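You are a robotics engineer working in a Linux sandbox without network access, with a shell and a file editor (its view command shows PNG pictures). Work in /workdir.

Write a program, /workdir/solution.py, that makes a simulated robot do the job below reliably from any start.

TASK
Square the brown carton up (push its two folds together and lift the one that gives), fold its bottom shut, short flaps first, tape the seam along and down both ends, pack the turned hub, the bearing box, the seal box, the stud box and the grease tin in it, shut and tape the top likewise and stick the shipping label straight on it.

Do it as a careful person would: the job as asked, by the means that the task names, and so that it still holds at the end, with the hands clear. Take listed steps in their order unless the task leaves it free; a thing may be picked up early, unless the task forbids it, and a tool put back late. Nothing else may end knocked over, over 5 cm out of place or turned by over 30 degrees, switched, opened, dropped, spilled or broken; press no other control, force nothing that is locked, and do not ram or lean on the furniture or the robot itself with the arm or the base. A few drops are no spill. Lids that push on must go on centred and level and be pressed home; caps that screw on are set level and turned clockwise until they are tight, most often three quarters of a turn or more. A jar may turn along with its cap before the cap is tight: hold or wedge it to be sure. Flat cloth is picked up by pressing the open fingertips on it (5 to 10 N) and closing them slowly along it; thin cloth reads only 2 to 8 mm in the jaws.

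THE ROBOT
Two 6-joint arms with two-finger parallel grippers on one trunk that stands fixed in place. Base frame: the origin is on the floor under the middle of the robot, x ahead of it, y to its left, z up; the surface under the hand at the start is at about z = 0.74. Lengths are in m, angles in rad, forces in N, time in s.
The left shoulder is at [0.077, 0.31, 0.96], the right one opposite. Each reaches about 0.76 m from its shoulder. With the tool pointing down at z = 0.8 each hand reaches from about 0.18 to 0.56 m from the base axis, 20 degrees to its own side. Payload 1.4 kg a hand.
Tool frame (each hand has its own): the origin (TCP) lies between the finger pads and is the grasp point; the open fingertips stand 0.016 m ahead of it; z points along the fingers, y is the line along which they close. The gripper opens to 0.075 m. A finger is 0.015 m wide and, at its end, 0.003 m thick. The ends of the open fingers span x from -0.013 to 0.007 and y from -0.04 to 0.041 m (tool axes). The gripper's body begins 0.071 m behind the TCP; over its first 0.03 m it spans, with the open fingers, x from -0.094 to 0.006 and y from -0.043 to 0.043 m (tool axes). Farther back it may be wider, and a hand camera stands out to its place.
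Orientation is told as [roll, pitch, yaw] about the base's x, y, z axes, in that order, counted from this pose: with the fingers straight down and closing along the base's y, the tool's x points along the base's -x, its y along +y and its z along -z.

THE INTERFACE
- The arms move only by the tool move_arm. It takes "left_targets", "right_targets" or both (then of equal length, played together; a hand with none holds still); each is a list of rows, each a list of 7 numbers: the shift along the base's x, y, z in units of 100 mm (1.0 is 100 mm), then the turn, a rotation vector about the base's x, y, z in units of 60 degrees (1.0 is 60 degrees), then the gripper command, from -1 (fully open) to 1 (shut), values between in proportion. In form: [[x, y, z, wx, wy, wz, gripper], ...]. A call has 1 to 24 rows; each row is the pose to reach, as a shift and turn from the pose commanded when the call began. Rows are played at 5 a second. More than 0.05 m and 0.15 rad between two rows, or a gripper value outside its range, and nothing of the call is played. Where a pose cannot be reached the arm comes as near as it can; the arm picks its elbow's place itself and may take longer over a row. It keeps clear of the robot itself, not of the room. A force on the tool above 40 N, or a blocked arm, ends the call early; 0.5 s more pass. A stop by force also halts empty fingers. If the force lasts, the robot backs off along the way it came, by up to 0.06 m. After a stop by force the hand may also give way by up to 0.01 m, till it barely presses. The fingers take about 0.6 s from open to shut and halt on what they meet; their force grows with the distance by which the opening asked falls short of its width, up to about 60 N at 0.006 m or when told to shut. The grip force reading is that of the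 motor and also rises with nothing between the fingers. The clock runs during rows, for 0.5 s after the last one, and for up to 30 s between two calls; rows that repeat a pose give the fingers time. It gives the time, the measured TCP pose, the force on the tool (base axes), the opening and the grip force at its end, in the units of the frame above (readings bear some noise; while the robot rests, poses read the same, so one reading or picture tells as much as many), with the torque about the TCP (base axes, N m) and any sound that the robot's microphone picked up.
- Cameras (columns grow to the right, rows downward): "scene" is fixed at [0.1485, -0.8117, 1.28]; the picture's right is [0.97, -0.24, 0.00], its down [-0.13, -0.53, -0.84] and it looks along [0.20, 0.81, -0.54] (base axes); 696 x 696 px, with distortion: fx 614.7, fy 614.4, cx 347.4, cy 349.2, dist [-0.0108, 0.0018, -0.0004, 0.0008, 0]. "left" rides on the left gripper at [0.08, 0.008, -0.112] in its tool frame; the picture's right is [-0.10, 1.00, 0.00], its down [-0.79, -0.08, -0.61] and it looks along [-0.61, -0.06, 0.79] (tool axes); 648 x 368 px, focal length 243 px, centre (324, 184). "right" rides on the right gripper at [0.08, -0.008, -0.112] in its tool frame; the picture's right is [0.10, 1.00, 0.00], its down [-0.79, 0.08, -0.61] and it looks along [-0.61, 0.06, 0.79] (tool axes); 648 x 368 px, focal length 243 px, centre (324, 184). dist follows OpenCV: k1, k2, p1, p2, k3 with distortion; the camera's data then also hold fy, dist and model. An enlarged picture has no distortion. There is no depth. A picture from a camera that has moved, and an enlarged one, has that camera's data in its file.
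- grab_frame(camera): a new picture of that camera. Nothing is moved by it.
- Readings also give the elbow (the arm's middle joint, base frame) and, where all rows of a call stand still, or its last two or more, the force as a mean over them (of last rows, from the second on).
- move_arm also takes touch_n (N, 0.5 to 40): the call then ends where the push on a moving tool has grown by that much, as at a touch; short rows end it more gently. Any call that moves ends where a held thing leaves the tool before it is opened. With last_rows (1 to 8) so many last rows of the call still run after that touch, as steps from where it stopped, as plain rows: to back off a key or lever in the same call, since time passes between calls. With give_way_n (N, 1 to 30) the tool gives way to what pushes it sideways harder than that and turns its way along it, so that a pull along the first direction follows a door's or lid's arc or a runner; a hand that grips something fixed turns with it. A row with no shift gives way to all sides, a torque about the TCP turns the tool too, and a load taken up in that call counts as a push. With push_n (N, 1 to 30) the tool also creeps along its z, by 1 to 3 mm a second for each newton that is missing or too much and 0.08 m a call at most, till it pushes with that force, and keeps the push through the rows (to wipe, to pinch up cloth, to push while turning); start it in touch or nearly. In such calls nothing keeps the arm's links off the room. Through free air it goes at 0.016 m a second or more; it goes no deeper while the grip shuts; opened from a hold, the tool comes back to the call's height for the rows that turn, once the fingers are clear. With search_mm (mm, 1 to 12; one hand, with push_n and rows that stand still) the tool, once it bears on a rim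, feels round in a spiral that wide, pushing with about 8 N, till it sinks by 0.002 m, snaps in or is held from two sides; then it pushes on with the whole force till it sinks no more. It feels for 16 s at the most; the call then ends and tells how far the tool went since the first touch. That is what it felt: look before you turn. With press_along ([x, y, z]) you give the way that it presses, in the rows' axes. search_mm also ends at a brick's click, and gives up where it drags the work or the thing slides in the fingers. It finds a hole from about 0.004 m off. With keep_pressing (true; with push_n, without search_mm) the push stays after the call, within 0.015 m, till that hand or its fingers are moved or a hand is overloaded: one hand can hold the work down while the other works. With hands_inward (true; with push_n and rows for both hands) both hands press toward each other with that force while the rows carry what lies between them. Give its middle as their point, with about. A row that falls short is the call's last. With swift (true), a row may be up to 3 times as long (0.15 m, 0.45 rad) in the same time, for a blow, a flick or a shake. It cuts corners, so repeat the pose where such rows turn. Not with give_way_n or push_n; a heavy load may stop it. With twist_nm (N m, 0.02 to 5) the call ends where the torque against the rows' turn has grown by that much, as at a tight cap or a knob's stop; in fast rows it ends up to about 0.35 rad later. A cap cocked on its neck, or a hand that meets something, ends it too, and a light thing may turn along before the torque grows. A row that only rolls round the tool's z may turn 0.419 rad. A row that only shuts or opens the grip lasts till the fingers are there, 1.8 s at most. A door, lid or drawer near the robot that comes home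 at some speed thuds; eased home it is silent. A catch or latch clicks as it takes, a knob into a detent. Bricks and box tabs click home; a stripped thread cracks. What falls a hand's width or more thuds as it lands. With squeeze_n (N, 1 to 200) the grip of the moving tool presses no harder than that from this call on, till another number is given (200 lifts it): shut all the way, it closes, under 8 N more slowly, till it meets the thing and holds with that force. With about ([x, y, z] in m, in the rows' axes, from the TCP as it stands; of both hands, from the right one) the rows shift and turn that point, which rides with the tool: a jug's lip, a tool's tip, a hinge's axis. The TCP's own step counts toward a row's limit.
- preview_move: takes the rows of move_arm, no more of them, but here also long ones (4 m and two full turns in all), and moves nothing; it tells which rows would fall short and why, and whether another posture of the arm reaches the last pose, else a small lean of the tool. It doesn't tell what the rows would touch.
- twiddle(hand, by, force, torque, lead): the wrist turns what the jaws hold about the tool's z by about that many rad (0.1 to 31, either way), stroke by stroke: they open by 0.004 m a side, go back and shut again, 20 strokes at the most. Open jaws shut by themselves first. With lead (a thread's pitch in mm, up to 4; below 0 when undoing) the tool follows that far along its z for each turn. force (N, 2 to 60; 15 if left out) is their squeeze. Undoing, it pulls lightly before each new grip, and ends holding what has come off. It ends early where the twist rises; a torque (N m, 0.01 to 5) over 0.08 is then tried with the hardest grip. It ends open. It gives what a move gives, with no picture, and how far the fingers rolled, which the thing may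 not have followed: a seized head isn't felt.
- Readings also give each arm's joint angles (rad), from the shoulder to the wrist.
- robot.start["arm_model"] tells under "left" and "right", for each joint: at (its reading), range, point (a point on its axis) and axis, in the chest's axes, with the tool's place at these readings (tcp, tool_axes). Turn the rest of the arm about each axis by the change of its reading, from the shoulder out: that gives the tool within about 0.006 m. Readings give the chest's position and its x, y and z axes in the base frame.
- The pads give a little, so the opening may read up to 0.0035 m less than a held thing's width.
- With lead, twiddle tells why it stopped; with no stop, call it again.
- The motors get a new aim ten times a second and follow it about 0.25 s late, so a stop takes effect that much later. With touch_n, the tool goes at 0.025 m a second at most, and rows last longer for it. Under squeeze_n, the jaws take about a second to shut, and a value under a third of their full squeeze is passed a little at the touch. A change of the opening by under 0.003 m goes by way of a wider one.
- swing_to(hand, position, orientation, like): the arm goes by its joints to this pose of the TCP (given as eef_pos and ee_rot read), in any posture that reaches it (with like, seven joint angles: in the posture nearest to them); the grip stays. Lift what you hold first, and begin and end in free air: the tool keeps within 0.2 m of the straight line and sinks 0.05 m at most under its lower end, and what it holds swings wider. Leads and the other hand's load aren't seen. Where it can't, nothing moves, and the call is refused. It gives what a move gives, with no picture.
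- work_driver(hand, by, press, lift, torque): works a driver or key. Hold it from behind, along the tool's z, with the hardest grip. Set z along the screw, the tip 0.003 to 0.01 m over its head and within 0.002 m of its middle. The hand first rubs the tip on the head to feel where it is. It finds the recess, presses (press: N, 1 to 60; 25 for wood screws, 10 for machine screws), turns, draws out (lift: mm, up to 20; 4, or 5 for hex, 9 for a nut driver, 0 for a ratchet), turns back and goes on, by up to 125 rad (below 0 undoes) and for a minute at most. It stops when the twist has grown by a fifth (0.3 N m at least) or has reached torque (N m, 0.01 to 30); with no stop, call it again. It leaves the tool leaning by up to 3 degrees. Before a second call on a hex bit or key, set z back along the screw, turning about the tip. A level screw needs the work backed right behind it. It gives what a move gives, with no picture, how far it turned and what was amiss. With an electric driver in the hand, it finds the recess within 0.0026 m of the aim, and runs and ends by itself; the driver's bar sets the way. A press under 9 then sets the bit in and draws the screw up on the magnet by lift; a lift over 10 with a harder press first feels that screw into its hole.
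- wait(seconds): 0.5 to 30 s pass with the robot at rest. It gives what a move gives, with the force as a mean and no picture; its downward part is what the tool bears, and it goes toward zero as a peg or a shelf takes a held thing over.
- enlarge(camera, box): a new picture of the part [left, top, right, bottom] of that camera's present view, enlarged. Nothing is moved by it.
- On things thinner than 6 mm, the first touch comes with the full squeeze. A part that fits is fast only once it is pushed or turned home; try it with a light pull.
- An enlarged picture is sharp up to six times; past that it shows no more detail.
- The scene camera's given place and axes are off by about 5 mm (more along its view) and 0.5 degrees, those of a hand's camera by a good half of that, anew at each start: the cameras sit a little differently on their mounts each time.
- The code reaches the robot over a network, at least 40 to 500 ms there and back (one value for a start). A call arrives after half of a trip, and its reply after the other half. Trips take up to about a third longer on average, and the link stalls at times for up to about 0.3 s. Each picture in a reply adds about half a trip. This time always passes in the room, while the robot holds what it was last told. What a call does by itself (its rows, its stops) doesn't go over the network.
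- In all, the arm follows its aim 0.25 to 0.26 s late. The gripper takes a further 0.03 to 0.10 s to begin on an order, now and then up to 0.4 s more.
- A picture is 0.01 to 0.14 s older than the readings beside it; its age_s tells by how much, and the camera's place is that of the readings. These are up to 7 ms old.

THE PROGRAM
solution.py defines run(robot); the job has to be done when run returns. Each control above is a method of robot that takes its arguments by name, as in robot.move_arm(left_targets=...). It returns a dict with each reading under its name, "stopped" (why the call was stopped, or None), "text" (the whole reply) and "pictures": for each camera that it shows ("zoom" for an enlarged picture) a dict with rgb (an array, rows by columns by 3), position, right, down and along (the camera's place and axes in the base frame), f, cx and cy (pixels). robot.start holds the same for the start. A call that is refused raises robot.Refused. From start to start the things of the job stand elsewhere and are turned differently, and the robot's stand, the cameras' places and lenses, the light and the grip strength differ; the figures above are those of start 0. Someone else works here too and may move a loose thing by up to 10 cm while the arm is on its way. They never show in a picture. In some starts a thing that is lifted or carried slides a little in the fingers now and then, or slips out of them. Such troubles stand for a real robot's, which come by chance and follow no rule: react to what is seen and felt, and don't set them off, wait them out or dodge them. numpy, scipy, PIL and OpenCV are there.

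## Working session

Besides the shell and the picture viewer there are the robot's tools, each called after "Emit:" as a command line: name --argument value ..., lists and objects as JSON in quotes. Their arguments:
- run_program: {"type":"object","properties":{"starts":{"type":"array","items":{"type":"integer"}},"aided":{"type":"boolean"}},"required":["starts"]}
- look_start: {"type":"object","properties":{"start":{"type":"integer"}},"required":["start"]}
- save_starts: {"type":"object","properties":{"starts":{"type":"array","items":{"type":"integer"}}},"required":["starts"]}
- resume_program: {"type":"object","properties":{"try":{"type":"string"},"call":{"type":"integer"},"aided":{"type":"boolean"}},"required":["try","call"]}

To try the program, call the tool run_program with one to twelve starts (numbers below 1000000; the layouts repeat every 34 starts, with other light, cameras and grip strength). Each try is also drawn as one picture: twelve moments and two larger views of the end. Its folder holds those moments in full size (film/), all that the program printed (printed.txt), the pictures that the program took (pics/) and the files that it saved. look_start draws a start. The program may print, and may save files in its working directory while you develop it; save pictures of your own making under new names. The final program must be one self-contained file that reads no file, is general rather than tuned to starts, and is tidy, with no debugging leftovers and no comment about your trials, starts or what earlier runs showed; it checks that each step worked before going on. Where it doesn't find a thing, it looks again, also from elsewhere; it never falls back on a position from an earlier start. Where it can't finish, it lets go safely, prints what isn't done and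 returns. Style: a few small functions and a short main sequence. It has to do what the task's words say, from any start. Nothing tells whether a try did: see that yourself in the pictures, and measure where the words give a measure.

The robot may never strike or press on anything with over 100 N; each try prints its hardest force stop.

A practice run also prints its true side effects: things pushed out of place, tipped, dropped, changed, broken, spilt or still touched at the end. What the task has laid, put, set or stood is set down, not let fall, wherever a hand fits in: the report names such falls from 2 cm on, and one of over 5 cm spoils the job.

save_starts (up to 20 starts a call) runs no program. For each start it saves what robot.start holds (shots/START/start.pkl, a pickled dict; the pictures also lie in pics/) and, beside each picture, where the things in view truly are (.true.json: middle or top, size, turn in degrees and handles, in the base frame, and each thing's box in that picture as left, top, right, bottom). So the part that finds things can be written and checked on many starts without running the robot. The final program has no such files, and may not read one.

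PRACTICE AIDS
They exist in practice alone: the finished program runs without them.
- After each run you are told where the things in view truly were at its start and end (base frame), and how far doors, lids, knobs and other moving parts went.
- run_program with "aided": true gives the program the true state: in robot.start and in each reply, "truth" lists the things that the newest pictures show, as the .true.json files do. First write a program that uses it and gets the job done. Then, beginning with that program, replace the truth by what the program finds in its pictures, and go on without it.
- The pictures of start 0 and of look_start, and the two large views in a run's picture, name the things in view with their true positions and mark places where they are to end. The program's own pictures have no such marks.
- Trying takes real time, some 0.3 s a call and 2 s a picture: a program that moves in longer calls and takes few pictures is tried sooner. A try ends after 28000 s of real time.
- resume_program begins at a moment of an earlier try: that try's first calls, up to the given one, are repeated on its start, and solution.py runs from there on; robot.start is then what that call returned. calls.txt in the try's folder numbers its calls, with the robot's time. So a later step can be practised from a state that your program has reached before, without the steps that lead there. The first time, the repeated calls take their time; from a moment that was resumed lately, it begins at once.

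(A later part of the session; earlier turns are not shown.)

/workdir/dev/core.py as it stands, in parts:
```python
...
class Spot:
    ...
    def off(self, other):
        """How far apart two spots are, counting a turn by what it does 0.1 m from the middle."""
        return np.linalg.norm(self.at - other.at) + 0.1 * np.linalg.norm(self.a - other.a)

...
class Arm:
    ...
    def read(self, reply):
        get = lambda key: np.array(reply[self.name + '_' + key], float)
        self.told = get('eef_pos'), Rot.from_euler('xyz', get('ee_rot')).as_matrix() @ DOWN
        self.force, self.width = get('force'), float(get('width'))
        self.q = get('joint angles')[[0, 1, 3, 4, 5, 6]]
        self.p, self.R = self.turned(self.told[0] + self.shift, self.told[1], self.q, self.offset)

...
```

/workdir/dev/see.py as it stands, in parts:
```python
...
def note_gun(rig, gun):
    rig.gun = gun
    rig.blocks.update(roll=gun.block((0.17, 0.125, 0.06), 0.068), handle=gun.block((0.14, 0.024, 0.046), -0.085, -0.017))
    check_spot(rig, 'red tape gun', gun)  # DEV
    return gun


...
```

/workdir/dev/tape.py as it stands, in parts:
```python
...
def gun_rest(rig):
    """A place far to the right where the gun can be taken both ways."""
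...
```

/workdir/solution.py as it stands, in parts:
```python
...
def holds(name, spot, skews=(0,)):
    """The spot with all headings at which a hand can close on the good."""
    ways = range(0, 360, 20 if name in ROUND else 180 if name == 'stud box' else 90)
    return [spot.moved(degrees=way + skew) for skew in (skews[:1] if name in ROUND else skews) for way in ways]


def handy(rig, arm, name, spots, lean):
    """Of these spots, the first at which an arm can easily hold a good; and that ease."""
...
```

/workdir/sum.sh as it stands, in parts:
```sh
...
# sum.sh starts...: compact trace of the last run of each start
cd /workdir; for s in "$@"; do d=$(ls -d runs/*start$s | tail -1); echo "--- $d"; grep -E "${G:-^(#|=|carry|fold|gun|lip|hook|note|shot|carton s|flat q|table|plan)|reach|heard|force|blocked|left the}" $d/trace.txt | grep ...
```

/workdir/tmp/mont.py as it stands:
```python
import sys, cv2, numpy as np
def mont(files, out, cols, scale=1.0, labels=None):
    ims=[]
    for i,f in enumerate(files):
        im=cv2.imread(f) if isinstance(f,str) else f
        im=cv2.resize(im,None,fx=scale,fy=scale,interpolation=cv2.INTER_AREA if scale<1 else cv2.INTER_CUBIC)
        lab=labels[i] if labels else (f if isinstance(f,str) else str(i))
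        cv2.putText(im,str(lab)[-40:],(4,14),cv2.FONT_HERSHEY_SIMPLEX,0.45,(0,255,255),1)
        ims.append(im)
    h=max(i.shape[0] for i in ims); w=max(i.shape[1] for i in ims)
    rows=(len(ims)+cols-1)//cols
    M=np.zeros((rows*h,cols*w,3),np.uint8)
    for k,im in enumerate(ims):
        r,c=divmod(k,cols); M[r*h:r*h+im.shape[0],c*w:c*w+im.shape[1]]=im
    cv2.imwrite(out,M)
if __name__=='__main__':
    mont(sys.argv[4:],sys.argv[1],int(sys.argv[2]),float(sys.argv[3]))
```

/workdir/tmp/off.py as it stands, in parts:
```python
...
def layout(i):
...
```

View /workdir/tmp/m1.png

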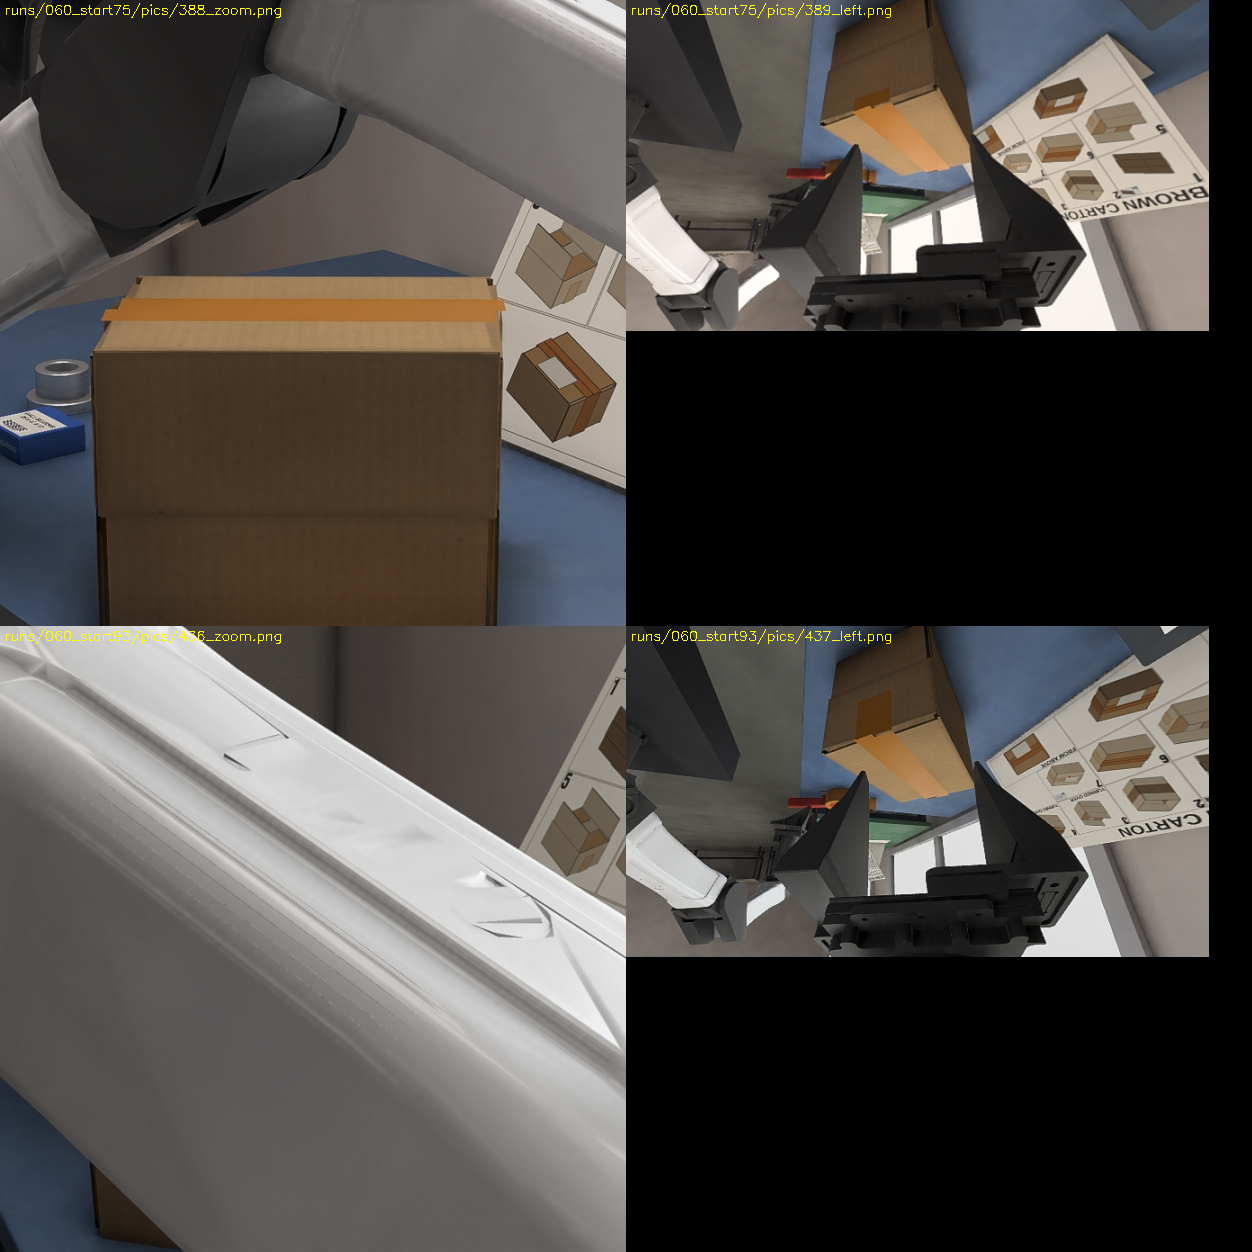

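```bash
cd /workdir; for s in 75 93 68; do echo "-- $s"; awk '/steady/{c++} c==1||(c==2&&S==68)' S=$s runs/060_start$s/trace.txt | grep -E "^(gun \[|L t|##|gun in)" | sed -E 's/gun //; s/  */ /g; s/\. / /g; s/\.\]/]/g; s/^L t[0-9]+ at [^ ]+ (e [^ ]+) d [^ ]+ (F [^ ]+).*/   L \1 \2/' | awk '/^##/{print; skip=1} /^\[.*\] \[/{ if(!skip) printf "%s; ", $0} /^   L/{if(!skip) printf "%s; ", $0}' | cut -c1-900 | head -1; done; grep "gun in hand" runs/060_start75/trace.txt | head -8
```

```text
-- 75
[-131 3 0] [ 0 -0 -3] ; [-125 -0 -13] [-0 -1 -2] ; [-116 0 -13] [-3 -0 -4] rip;    L e -2,1,2 F 0,0,13; [-114 -1 -12] [-6 0 -3] ; [-114 -1 -27] [-7 -0 -3] ; [-114 -1 -40] [-6 0 -3] ; [-114 -0 -52] [-6 -1 -2] ; [-113 1 -57] [-5 0 -5] snap; [-115 8 -47] [-5 1 -6] ;    L e 0,1,2 F 0,0,14; [-146 -3 -61] [ 0 0 -4] ; [-176 -2 -30] [ 0 -1 -6] ; [-177 0 30] [ 1 0 -5] ;    L e 2,-1,5 F 2,-1,1; ## 366 0.441,-0.195,-37 w83 [84 90 86 90] err 2,3,0 bbf=90 fbf=90 lbf=91 lw=87 rbf=90
-- 93
[-131 1 -1] [ 0 -0 -4] ; [-126 0 -12] [-1 1 -4] ; [-116 0 -12] [-5 2 -4] rip;    L e -5,0,4 F 1,0,14; [-114 -0 -13] [-6 2 -3] ; [-115 0 -26] [-6 0 -2] rip; [-115 1 -39] [-6 -0 -3] rip; [-115 1 -53] [-7 -1 -2] ; [-114 0 -57] [-3 0 -7] snap; [-117 5 -50] [-5 0 -3] ;    L e -3,-1,4 F 2,1,15; [-149 -4 -58] [ 1 -1 -5] ; [-177 -1 -29] [ 1 -1 -5] ; [-179 0 34] [-0 -0 -5] ;    L e -4,1,0 F 2,-2,1; ## 413 0.447,-0.196,-39 w86 [86 90 83 90] err 1,3,-0 bbf=90 fbf=90 lbf=91 lw=87 rbf=90
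-- 68
[-130 1 -0] [ 1 0 -4] ; [-125 -1 -12] [ 0 -1 -4] ; [-114 -6 -12] [-4 0 -4] ;    L e -2,0,3 F 2,0,17; [-112 -5 -16] [-6 -1 -4] rip; [-112 0 -27] [-6 -1 -2] rip; [-112 -0 -40] [-5 -0 -2] ; [-112 -1 -53] [-6 -1 -2] ; [-113 5 -54] [-5 1 -6] snap; [-118 6 -52] [-5 0 -4] ;    L e -1,0,3 F -2,2,17; [-148 1 -57] [-1 1 -5] ; [-179 1 -26] [-0 1 -4] ; [-180 1 35] [-0 0 -5] ;    L e -1,-1,-1 F -5,3,-2; ## 418 0.413,-0.180,-48 w87 [87 90 87 90] err 1,1,1 bbf=90 fbf=90 lbf=92 lw=87 rbf=90
gun in hand q0.52 [-2.736 -1.275  0.622] [1.172 0.327 0.297] err [ 2. -8.  1.]
gun in hand q0.57 [-5.337 -3.493  2.194] [-0.724 -0.988 -0.816] err [ -2. -13.   5.]
gun in hand q0.55 [ 5.32 -0.09  1.96] [ 0.039 -5.434  1.607] err [ 2. -4.  6.]
gun in hand q0.56 [2.072 2.008 3.787] [-0.885  2.595  0.748] err [ 5. -5.  2.]
gun in hand q0.50 [-2.961  0.006 -3.078] [ 0.818 -1.204 -0.485] err [ 2. -2.  6.]
gun in hand q0.54 [4.251 0.487 2.811] [ 0.052 -3.985  1.358] err [ 2. -5.  6.]
gun in hand q0.57 [2.513 1.697 3.222] [-1.169  0.776  0.253] err [ 5. -4.  1.]
gun in hand q0.55 [-2.034 -0.393 -3.502] [ 0.899 -0.904  0.113] err [ 4. -2.  6.]
```

```bash
cd /workdir; a=$(grep -m1 "finish" runs/060_start75/trace.txt | cut -d' ' -f2); b=$(grep -m1 "finish" runs/060_start93/trace.txt | cut -d' ' -f2);  c=$(grep -m1 "finish" runs/060_start68/trace.txt | cut -d' ' -f2); d=$(grep "finish" runs/060_start68/trace.txt | tail -1| cut -d' ' -f2); python3 tmp/mont.py tmp/m1.png 2 0.75 runs/060_start75/pics/$a*.png runs/060_start93/pics/$b*.png runs/060_start68/pics/$c*.png runs/060_start68/pics/$d*.png
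```

```text
(no output)
```

View /workdir/tmp/m1.png

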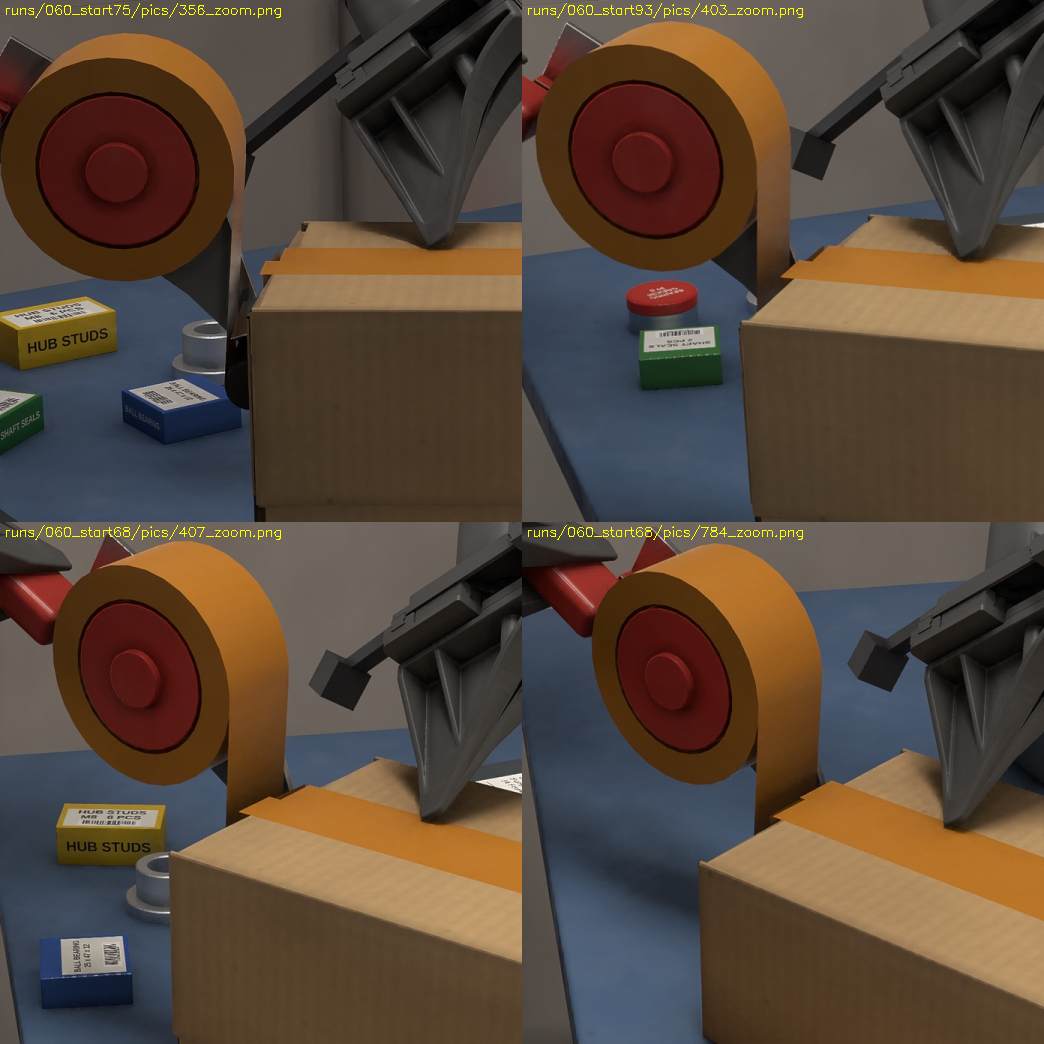

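```bash
cd /workdir; for s in 75 93; do echo "-- $s"; awk '/steady/{c++} c==1' runs/060_start$s/trace.txt | grep -E "^R t" | head -9 | cut -c1-100; done; echo 75 again;  awk '/steady/{c++} c==2' runs/060_start75/trace.txt | grep -E "^(R t|gun \[)" | sed -n '5,16p' | cut -c1-100; echo 68 top;  awk '/steady/{c++} c==2' runs/060_start68/trace.txt | grep -E "^(R t|gun \[)" | sed -n '5,16p' | cut -c1-100; grep -E "^(gun \[)" runs/060_start68/trace.txt | sed -n '1,5p;29,33p'; grep -E "^(gun \[)" runs/060_start93/trace.txt | sed -n '1,5p'
```

```text
-- 75
R t454 at 341,-110,910 e 0,4,4 d 0,-1,0 F 0,-1,-3 w21.8 c16/2 
R t455 at 343,-115,897 e -1,0,1 d 0,-1,0 F 0,0,-2 w21.8 c17/2 
R t457 at 351,-121,897 e 2,-2,1 d 0,-2,0 F -2,2,-4 w21.8 c16/5  heard:rip
R t459 at 352,-123,897 e 3,-4,4 d 0,-2,-1 F -4,4,-3 w21.8 c25/12 
R t460 at 352,-123,882 e 3,-4,1 d 0,-2,-1 F -5,4,-3 w21.8 c25/12 
R t461 at 352,-123,870 e 3,-3,0 d 0,-2,-1 F -5,4,-3 w21.8 c25/12 
R t462 at 352,-122,858 e 3,-3,0 d 0,-2,-1 F -5,4,-2 w21.8 c25/12 
R t464 at 354,-122,852 e 5,-2,-3 d 0,-2,-1 F -4,3,-5 w21.8 c27/7  heard:snap
R t466 at 356,-115,862 e 11,2,7 d 0,-3,0 F -3,4,-6 w21.8 c32/8 
-- 93
R t474 at 349,-110,909 e -1,3,3 d 0,0,0 F 0,0,-4 w21.8 c16/3 
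R t475 at 352,-114,898 e -1,1,2 d 0,0,0 F 0,2,-4 w21.8 c15/3 
R t477 at 360,-121,897 e 2,-2,2 d 0,-1,0 F -3,4,-4 w21.8 c17/7  heard:rip
R t478 at 361,-122,897 e 3,-3,3 d -1,-1,-1 F -3,5,-3 w21.8 c31/13 
R t480 at 361,-122,883 e 3,-2,2 d 0,-1,-1 F -4,4,-2 w21.8 c31/13  heard:rip
R t480 at 361,-121,870 e 4,-1,1 d 0,-1,0 F -5,4,-3 w21.8 c31/13  heard:rip
R t481 at 361,-120,857 e 3,-1,-1 d 0,-1,0 F -6,4,-2 w21.8 c31/13 
R t484 at 361,-122,852 e 3,-2,-3 d 0,-1,0 F -2,2,-7 w21.8 c27/8  heard:snap
R t485 at 361,-117,860 e 7,0,4 d 0,-2,0 F -4,3,-3 w21.8 c33/9 
75 again
R t590 at 350,-122,897 e 0,-2,2 d 0,-1,-1 F -3,3,-4 w21.9 c17/5 
gun [-117.   -2.  -12.] [-4.  1. -4.] 
R t592 at 352,-122,895 e 2,-3,1 d 0,-1,-1 F -4,2,-4 w21.9 c25/12 
gun [-115.   -1.  -15.] [-4. -1. -4.] 
R t593 at 353,-122,882 e 2,-2,0 d 0,-1,-1 F -5,3,-2 w21.9 c25/11 
gun [-115.   -0.  -28.] [-6. -1. -2.] 
R t594 at 353,-121,869 e 3,-1,0 d 0,-1,-1 F -5,4,-2 w21.9 c25/12 
gun [-115.    1.  -40.] [-6. -0. -2.] 
R t595 at 353,-121,857 e 3,-1,0 d 0,-1,-1 F -5,3,-3 w21.9 c26/12 
gun [-116.    1.  -52.] [-6. -0. -3.] 
R t597 at 354,-120,856 e 4,0,0 d 0,-2,-1 F -4,4,-5 w21.9 c28/8  heard:snap
gun [-115.    3.  -54.] [-5.  1. -5.] snap
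68 top
R t1028 at 329,-98,825 e -1,-11,3 d -3,-1,-1 F -2,3,-5 w21.6 c17/3 
gun [-110.   -7.  -11.] [-3.  1. -5.] 
R t1030 at 330,-98,819 e 1,-12,-1 d -3,-1,-2 F -5,4,-3 w21.6 c27/8  heard:rip
gun [-109.   -6.  -17.] [-6. -1. -3.] rip
R t1031 at 334,-95,808 e 5,-8,0 d -3,-1,-1 F -4,4,-3 w21.6 c27/9 
gun [-109.   -1.  -28.] [-6. -1. -3.] 
R t1032 at 335,-95,796 e 6,-8,0 d -3,-1,-1 F -4,5,-3 w21.6 c27/9  heard:rip
gun [-109.   -0.  -40.] [-6. -0. -3.] rip
R t1033 at 336,-94,783 e 7,-7,-1 d -2,-1,-1 F -4,4,-2 w21.6 c27/9  heard:snap, rip
gun [-109.    1.  -53.] [-6. -1. -2.] snap, rip
R t1035 at 339,-92,779 e 10,-5,-2 d -2,-1,-1 F -3,3,-6 w21.6 c21/5 
gun [-109.    5.  -56.] [-5. -1. -6.] 
gun [116.  -2. -52.] [ 7.  0. -4.] rip
gun [117.  -3. -35.] [ 5.  1. -6.] rip
gun [117.  -1. -14.] [ 5. -0. -6.] rip
gun [103.   2.   7.] [ 0.  0. -4.] 
gun [84. -2. 17.] [ 1.  1. -5.] 
gun [-180.    1.   35.] [-0.  0. -5.] 
gun [120.  -1. -50.] [ 8.  0. -2.] rip
gun [121.  -1. -32.] [ 7. -0. -5.] rip
gun [121.   1. -13.] [ 6. -0. -5.] rip
gun [113.   1.   7.] [ 0.  0. -4.] 
gun [119.   0. -51.] [ 9. -0. -3.] 
gun [118.  -1. -36.] [ 6.  1. -6.] rip
gun [118.  -1. -12.] [ 5. -1. -6.] rip
gun [116.  -1.   7.] [-2. -1. -5.] 
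gun [85. -1. 14.] [ 4.  1. -2.] 
```

```bash
cd /workdir; cat > tmp/g2.py <<'E'
exec(open('tmp/off.py').read())
for i,k in ((2,'stud box'),(4,'stud box'),(10,'seal box'),(24,'stud box'),(28,'bearing box'),(28,'stud box')):
    rig=layout(i); note_gun(rig,gun_rest(rig))
    for arm in rig.arms:
        o=[]
        for skew in (0,15,-15,25,-25,35,-35):
            best=max((handy(rig,arm,k,[s],lean)[1],lean) for lean in (0,20,28,35,41,46) for s in holds(k,rig.goods[k],(skew,)))
            o.append('%d:%.2f@%d'%(skew,*best))
        print(i,k[:4],arm.name[0],*o)
E
python3 tmp/g2.py; grep -E "^(L|R) t" runs/060_start70/trace.txt | awk '$2>="t190" && $2<="t207" && length($2)==4' | cut -c1-100 | head -8; grep -c . runs/060_start70/trace.txt; grep -E "^(find|flat)" runs/060_start70/trace.txt | head -24
```

```text
2 stud l 0:-0.10@41 15:-0.09@28 -15:-0.26@46 25:-0.08@28 -25:-0.41@0 35:-0.06@20 -35:-0.35@41
2 stud r 0:-0.16@46 15:-0.28@46 -15:-0.16@46 25:-0.51@46 -25:-0.11@46 35:-0.67@0 -35:-0.10@35
4 stud l 0:-1.54@46 15:-1.33@46 -15:-1.86@46 25:-1.24@46 -25:-2.13@46 35:-1.20@46 -35:-2.44@46
4 stud r 0:-0.45@0 15:-0.23@46 -15:-0.20@46 25:0.00@46 -25:0.00@46 35:0.01@46 -35:0.02@46
10 seal l 0:0.02@35 15:-0.07@41 -15:-0.06@35 25:-0.07@46 -25:-0.07@46 35:-0.11@46 -35:-0.07@46
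10 seal r 0:-0.63@46 15:-0.48@46 -15:-0.71@46 25:-0.43@46 -25:-0.58@46 35:-0.41@46 -35:-0.49@46
24 stud l 0:0.01@0 15:0.03@41 -15:-0.07@28 25:0.09@41 -25:-0.21@0 35:0.10@41 -35:-0.03@46
24 stud r 0:-0.15@20 15:-0.07@20 -15:-0.10@41 25:-0.07@28 -25:-0.07@46 35:-0.18@35 -35:-0.03@46
28 bear l 0:-0.59@46 15:-0.44@46 -15:-0.63@46 25:-0.38@46 -25:-0.51@46 35:-0.36@46 -35:-0.42@46
28 bear r 0:-0.00@46 15:0.06@46 -15:-0.09@46 25:-0.09@46 -25:-0.15@46 35:-0.25@46 -35:-0.22@46
28 stud l 0:-0.03@0 15:-0.13@46 -15:-0.16@46 25:-0.10@35 -25:-0.24@41 35:-0.07@46 -35:-0.33@0
28 stud r 0:-0.10@41 15:-0.32@46 -15:-0.04@46 25:-0.53@35 -25:0.02@46 35:-0.55@0 -35:0.08@46
L t190 at 431,300,747 e 1,0,1 d 0,0,0 F 2,0,0 w51.1 c6/1 
L t191 at 429,299,747 e -1,-1,-2 d 0,0,0 F -2,0,1 w51.1 c4/1 
L t193 at 429,299,747 e -1,-1,-2 d 0,0,0 F 1,1,0 w65.5 c5/1 
L t194 at 427,300,813 e -3,0,-6 d 0,1,0 F 1,0,0 w65.5 c5/2 
L t201 at 548,15,825 e -1,0,3 d 1,0,0 F 2,0,0 w65.5 c4/1 
L t204 at 569,2,820 e 22,-11,37 d -3,-7,-1 F 4,-2,6 w65.4 c43/7 
L t205 at 571,0,818 e 23,-13,35 d -3,-7,-1 F 3,0,10 w65.4 c76/13 
L t206 at 572,1,815 e 24,-12,32 d -4,-6,-1 F -2,4,14 w65.4 c108/19 
205
flat q 0.96
find [ 0.597 -0.56  33.248] score 0.76 q 0.71
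find [ 0.635  0.013 -2.004] score 0.72 q 0.84
find [ 0.548  0.027 88.909] score 0.77 q 0.77
find [ 0.524  0.149 15.296] score 0.84 q 0.96
find [ 0.469 -0.033 53.08 ] score 0.64 q 0.87
find [ 0.433  0.195 -6.972] score 1.01 q 0.91
find [ 0.807 -0.112 -8.082] score 0.90 q 0.35
find [ 0.815 -0.187 -6.955] score 0.90 q 0.19
find [ 0.813 -0.214 -6.96 ] score 0.90 q 0.14
find [ 0.816 -0.248 -6.962] score 0.90 q 0.16
flat q 0.96
find [ 0.597 -0.561 33.586] score 0.79 q 0.73
find [ 0.635  0.013 -2.018] score 0.75 q 0.86
find [ 0.549  0.027 88.125] score 0.78 q 0.74
find [ 0.524  0.15  15.479] score 0.80 q 0.95
find [ 0.47  -0.033 53.5  ] score 0.66 q 0.89
find [ 0.433  0.196 -8.256] score 0.99 q 0.89
find [ 0.804 -0.114 -7.743] score 0.91 q 0.32
find [ 0.812 -0.172 -7.035] score 0.90 q 0.18
find [ 0.63   0.143 -5.878] score 0.90 q 0.81
find [ 0.597 -0.56  32.1  ] score 0.69 q 0.39
find [ 0.577 -0.57  34.682] score 0.54 q 0.18
find [ 0.526 -0.633  0.548] score 0.34 q 0.08
```

```bash
cd /workdir; awk '/^===== long/,/^zzz/' runs/060_start85/trace.txt | sed -E 's/np.float64//g' | grep -vE '^(find|carton q|# )' | cut -c1-105 | sed -n '13,75p' | grep -vE "^R t.* c[0-9]{1,2}/[0-9] $"; awk '/^===== long/,/^zzz/' runs/060_start85/trace.txt | grep -E "^(note [0-9]|shot|##|fold)" | tail -42 | sed 's/note //' | tr '\n' ';' | cut -c1-1500
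```

```text
L t276 at 464,-70,864 e -2,2,3 d 0,0,0 F -1,6,1 w59.3 c26/5 
L t281 at 401,-70,864 e 1,-1,3 d 0,0,0 F -4,5,1 w59.3 c27/5 
shot 236 down lbf=91 lw=87 rbf=90
L t283 at 375,-46,857 e 1,0,-4 d 0,1,0 F 1,0,-1 w59.3 c8/1 
## 240 0.482,-0.143,-41 w86 [-1 88 -1 81] err -2,3,-1 lbf=91 lw=88 rbf=89
fold [((45, 55, -20), 0.06), ((45, 45, 0), 0.06)]
L t294 at 553,-59,1020 e 0,2,4 d 0,-1,0 F -5,1,-2 w0.2 c8/1 
## 246 0.482,-0.143,-40 w87 [-1 88 -1 81] err -1,3,-0 lbf=91 lw=88 rbf=89
L t296 at 550,-60,971 e 0,3,6 d 0,0,0 F 2,-1,1 w0.2 c9/1 
L t297 at 551,-62,967 e 0,1,2 d 0,0,0 F 0,-1,0 w0.2 c10/2 
L t297 at 550,-63,960 e -1,0,-5 d 0,0,0 F 1,0,0 w0.2 c8/1 
L t298 at 550,-64,961 e -1,-1,-4 d 0,0,0 F -5,2,-2 w0.2 c8/1 
L t300 at 535,-83,967 e 1,-1,-3 d 0,0,0 F 3,0,1 w0.2 c20/3 
L t302 at 522,-107,972 e 9,0,10 d -1,-2,0 F -2,6,0 w0.2 c46/8 
note 14 4 r0.063
L t303 at 512,-118,963 e 5,-4,11 d -2,-2,-1 F -1,6,0 w0.2 c48/8 
note 30 5 r0.061
L t305 at 504,-126,953 e 3,-7,11 d -2,-2,-1 F 3,3,4 w0.2 c53/9 
note 45 6 r0.060
L t306 at 491,-128,931 e 0,-13,2 d -2,-1,-1 F 5,0,5 w0.2 c51/9 
note 69 7 r0.058
L t308 at 485,-120,916 e 4,-14,5 d -3,-2,-1 F 2,0,6 w0.2 c65/12 
note 85 8 r0.057
L t310 at 498,-130,931 e 19,-22,21 d -6,-6,-2 F 0,-2,1 w0.2 c125/24 stopped in row 7 (left hand): the arm
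R t310 at 419,-220,969 e 2,-1,1 d 1,0,0 F -1,0,0 w0.0 c4/3 stopped in row 7 (left hand): the arm was bloc
L t311 at 501,-131,938 e 0,0,0 d 0,0,0 F 3,-2,3 w0.2 c8/1 
note fold the long flaps stopped in row 7 (left hand): the arm was blocked (hand on something outside); t
L t314 at 497,-104,1035 e 1,-2,2 d 0,0,0 F -4,2,-3 w0.2 c5/1 
## 265 0.478,-0.148,-39 w87 [39 90 48 90] err -3,3,-0 bbf=50 lbf=91 lw=88 rbf=90
fold [((45, 55, 0), 0.06), ((45, 45, 0), 0.06)]
L t320 at 546,-64,1019 e 0,0,2 d 0,0,0 F -3,1,0 w0.2 c6/1 
## 271 0.478,-0.150,-39 w86 [39 90 48 90] err -1,1,0 bbf=50 lbf=91 lw=88 rbf=90
L t324 at 547,-69,968 e 2,0,3 d 0,0,0 F -5,2,-1 w0.2 c6/1 
L t325 at 544,-68,956 e -1,1,-9 d 0,1,0 F 7,-2,1 w0.2 c9/2 
L t326 at 547,-68,971 e 3,1,6 d 0,-1,0 F 4,-3,1 w0.2 c7/1 
L t327 at 543,-70,960 e -2,-1,-4 d 0,0,0 F -2,1,-1 w0.2 c7/2 
L t329 at 516,-98,966 e -13,-10,-5 d -1,2,-2 F 2,-1,0 w0.2 c9/2 
L t331 at 480,-135,967 e -29,-23,5 d -3,3,-4 F 0,0,0 w0.2 c6/1 
note 49 4 r0.086
L t333 at 470,-126,921 e -26,-18,-3 d -2,3,-3 F 0,1,3 w0.2 c21/3 
note 81 5 r0.067
L t336 at 462,-102,878 e -16,8,-32 d 4,4,0 F 1,-3,9 w0.2 c59/10 
fold [((45, 55, -20), 0.06), ((45, 45, 0), 0.06)];## 246 0.482,-0.143,-40 w87 [-1 88 -1 81] err -1,3,-0 lbf=91 lw=88 rbf=89;14 4 r0.063;30 5 r0.061;45 6 r0.060;69 7 r0.058;85 8 r0.057;## 265 0.478,-0.148,-39 w87 [39 90 48 90] err -3,3,-0 bbf=50 lbf=91 lw=88 rbf=90;fold [((45, 55, 0), 0.06), ((45, 45, 0), 0.06)];## 271 0.478,-0.150,-39 w86 [39 90 48 90] err -1,1,0 bbf=50 lbf=91 lw=88 rbf=90;49 4 r0.086;81 5 r0.067;45 4 r0.082;75 5 r0.053;109 6 r0.037;shot 285 folded bbf=88 fbf=-2 lbf=103 lw=88 rbf=90;## 289 0.493,-0.084,-47 w86 [ 2 89 50 90] err -1,2,0 bbf=52 lbf=93 lw=87 rbf=90;## 296 0.492,-0.084,-47 w86 [ 0 89 50 90] err -2,2,-0 bbf=52 lbf=93 lw=87 rbf=90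;shot 301 down bbf=52 lbf=91 lw=87 rbf=90;## 305 0.483,-0.143,-40 w86 [-1 85 49 90] err -3,2,-0 bbf=52 lbf=91 lw=88 rbf=89;fold [((45, 55, -20), 0.06), ((45, 45, 0), 0.06)];## 311 0.483,-0.142,-40 w87 [ 0 85 50 90] err -1,3,-0 bbf=52 lbf=91 lw=88 rbf=89;48 4 r0.084;82 5 r0.065;41 4 r0.075;63 5 r0.051;88 6 r0.040;shot 323 folded bbf=90 fbf=-7 ftf=-4 lbf=104 lw=87 rbf=90;## 327 0.502,-0.081,-39 w87 [ 3 85 51 90] err -1,0,-1 bbf=53 lbf=93 lw=87 rbf=90;## 332 0.503,-0.079,-39 w86 [ 0 85 50 90] err -2,2,-1 bbf=53 lbf=93 lw=87 rbf=90;shot 339 down bbf=53 lbf=91 lw=89 rbf=90;## 343 0.482,-0.141,-41 w87 [-2 88 50 90] err -1,2,-0 bbf=53 lbf=91 lw=89 rbf=89;fold [((45, 55, -20), 0.06), ((45, 55, 0), 0.06)];## 349 0.481,-0.141,-42 w89 [-1 88 51 90] err 0,2,-1 bbf=53 lbf=91 lw=89 rbf=89;46 4 r0.083;79 5 r0.065;101 6 r0.048;43 4 r0.081;
```

```bash
cd /workdir && wc -l dev/*.py && cat mk.sh && cat sum.sh && cat at.sh && ls runs | tail -20
```

```text
   316 dev/box.py
   280 dev/core.py
    82 dev/dbg.py
     5 dev/dev_run.py
    35 dev/e.py
    15 dev/e1.py
    13 dev/e2.py
    55 dev/e3.py
    19 dev/e_cal.py
    37 dev/e_long.py
    22 dev/e_prev.py
    24 dev/e_short.py
     6 dev/e_sq.py
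    17 dev/e_survey.py
     8 dev/exp1.py
   229 dev/eyes.py
   179 dev/goods.py
    19 dev/ik.py
    92 dev/label.py
   149 dev/look.py
    46 dev/main.py
    91 dev/plan.py
   184 dev/rig.py
   142 dev/see.py
   101 dev/shapes.py
    74 dev/st.py
   198 dev/tape.py
    50 dev/truth.py
    18 dev/util.py
  2506 total
#!/bin/bash
# usage: mk.sh [main part]  (dev build; default dev_run.py)
cd /workdir/dev; cat core.py eyes.py rig.py shapes.py look.py see.py dbg.py box.py tape.py goods.py label.py plan.py main.py ${1:-dev_run.py} > ../solution.py; python3 -m py_compile ../solution.py && python3 -m pyflakes ../solution.py 2>/dev/null | grep undefined; date
#!/bin/bash
# sum.sh starts...: compact trace of the last run of each start
cd /workdir; for s in "$@"; do d=$(ls -d runs/*start$s | tail -1); echo "--- $d"; grep -E "${G:-^(#|=|carry|fold|gun|lip|hook|note|shot|carton s|flat q|table|plan)|reach|heard|force|blocked|left the}" $d/trace.txt | grep -vE "${V:-^$}" | sed -E 's/hand out of reach, approached as far as the arm can://; s/np.float64//g' | cut -c1-${W:-150} | tail -${T:-200}; tail -${P:-3} $d/printed.txt | cut -c1-200; done
#!/bin/bash
# at.sh run_dir_prefix : call numbers of checkpoints
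cd /workdir; for d in runs/$1*; do echo -n "$(basename $d): "; grep "^=====" $d/trace.txt | while read a n t r; do t=${t#t=}; awk -v t=$t -v n=$n '$4=="wait" && ($2-t)^2<0.01 {printf "%s=%s ", n, $1}' $d/calls.txt; done; echo; done
049_start35
050_start41
050_start59
051_start41
052_start41
053_start41
054_start41
055_start41
056_start41
057_start41
058_start41
059_start68
059_start70
059_start75
060_start68
060_start70
060_start72
060_start75
060_start85
060_start93
```

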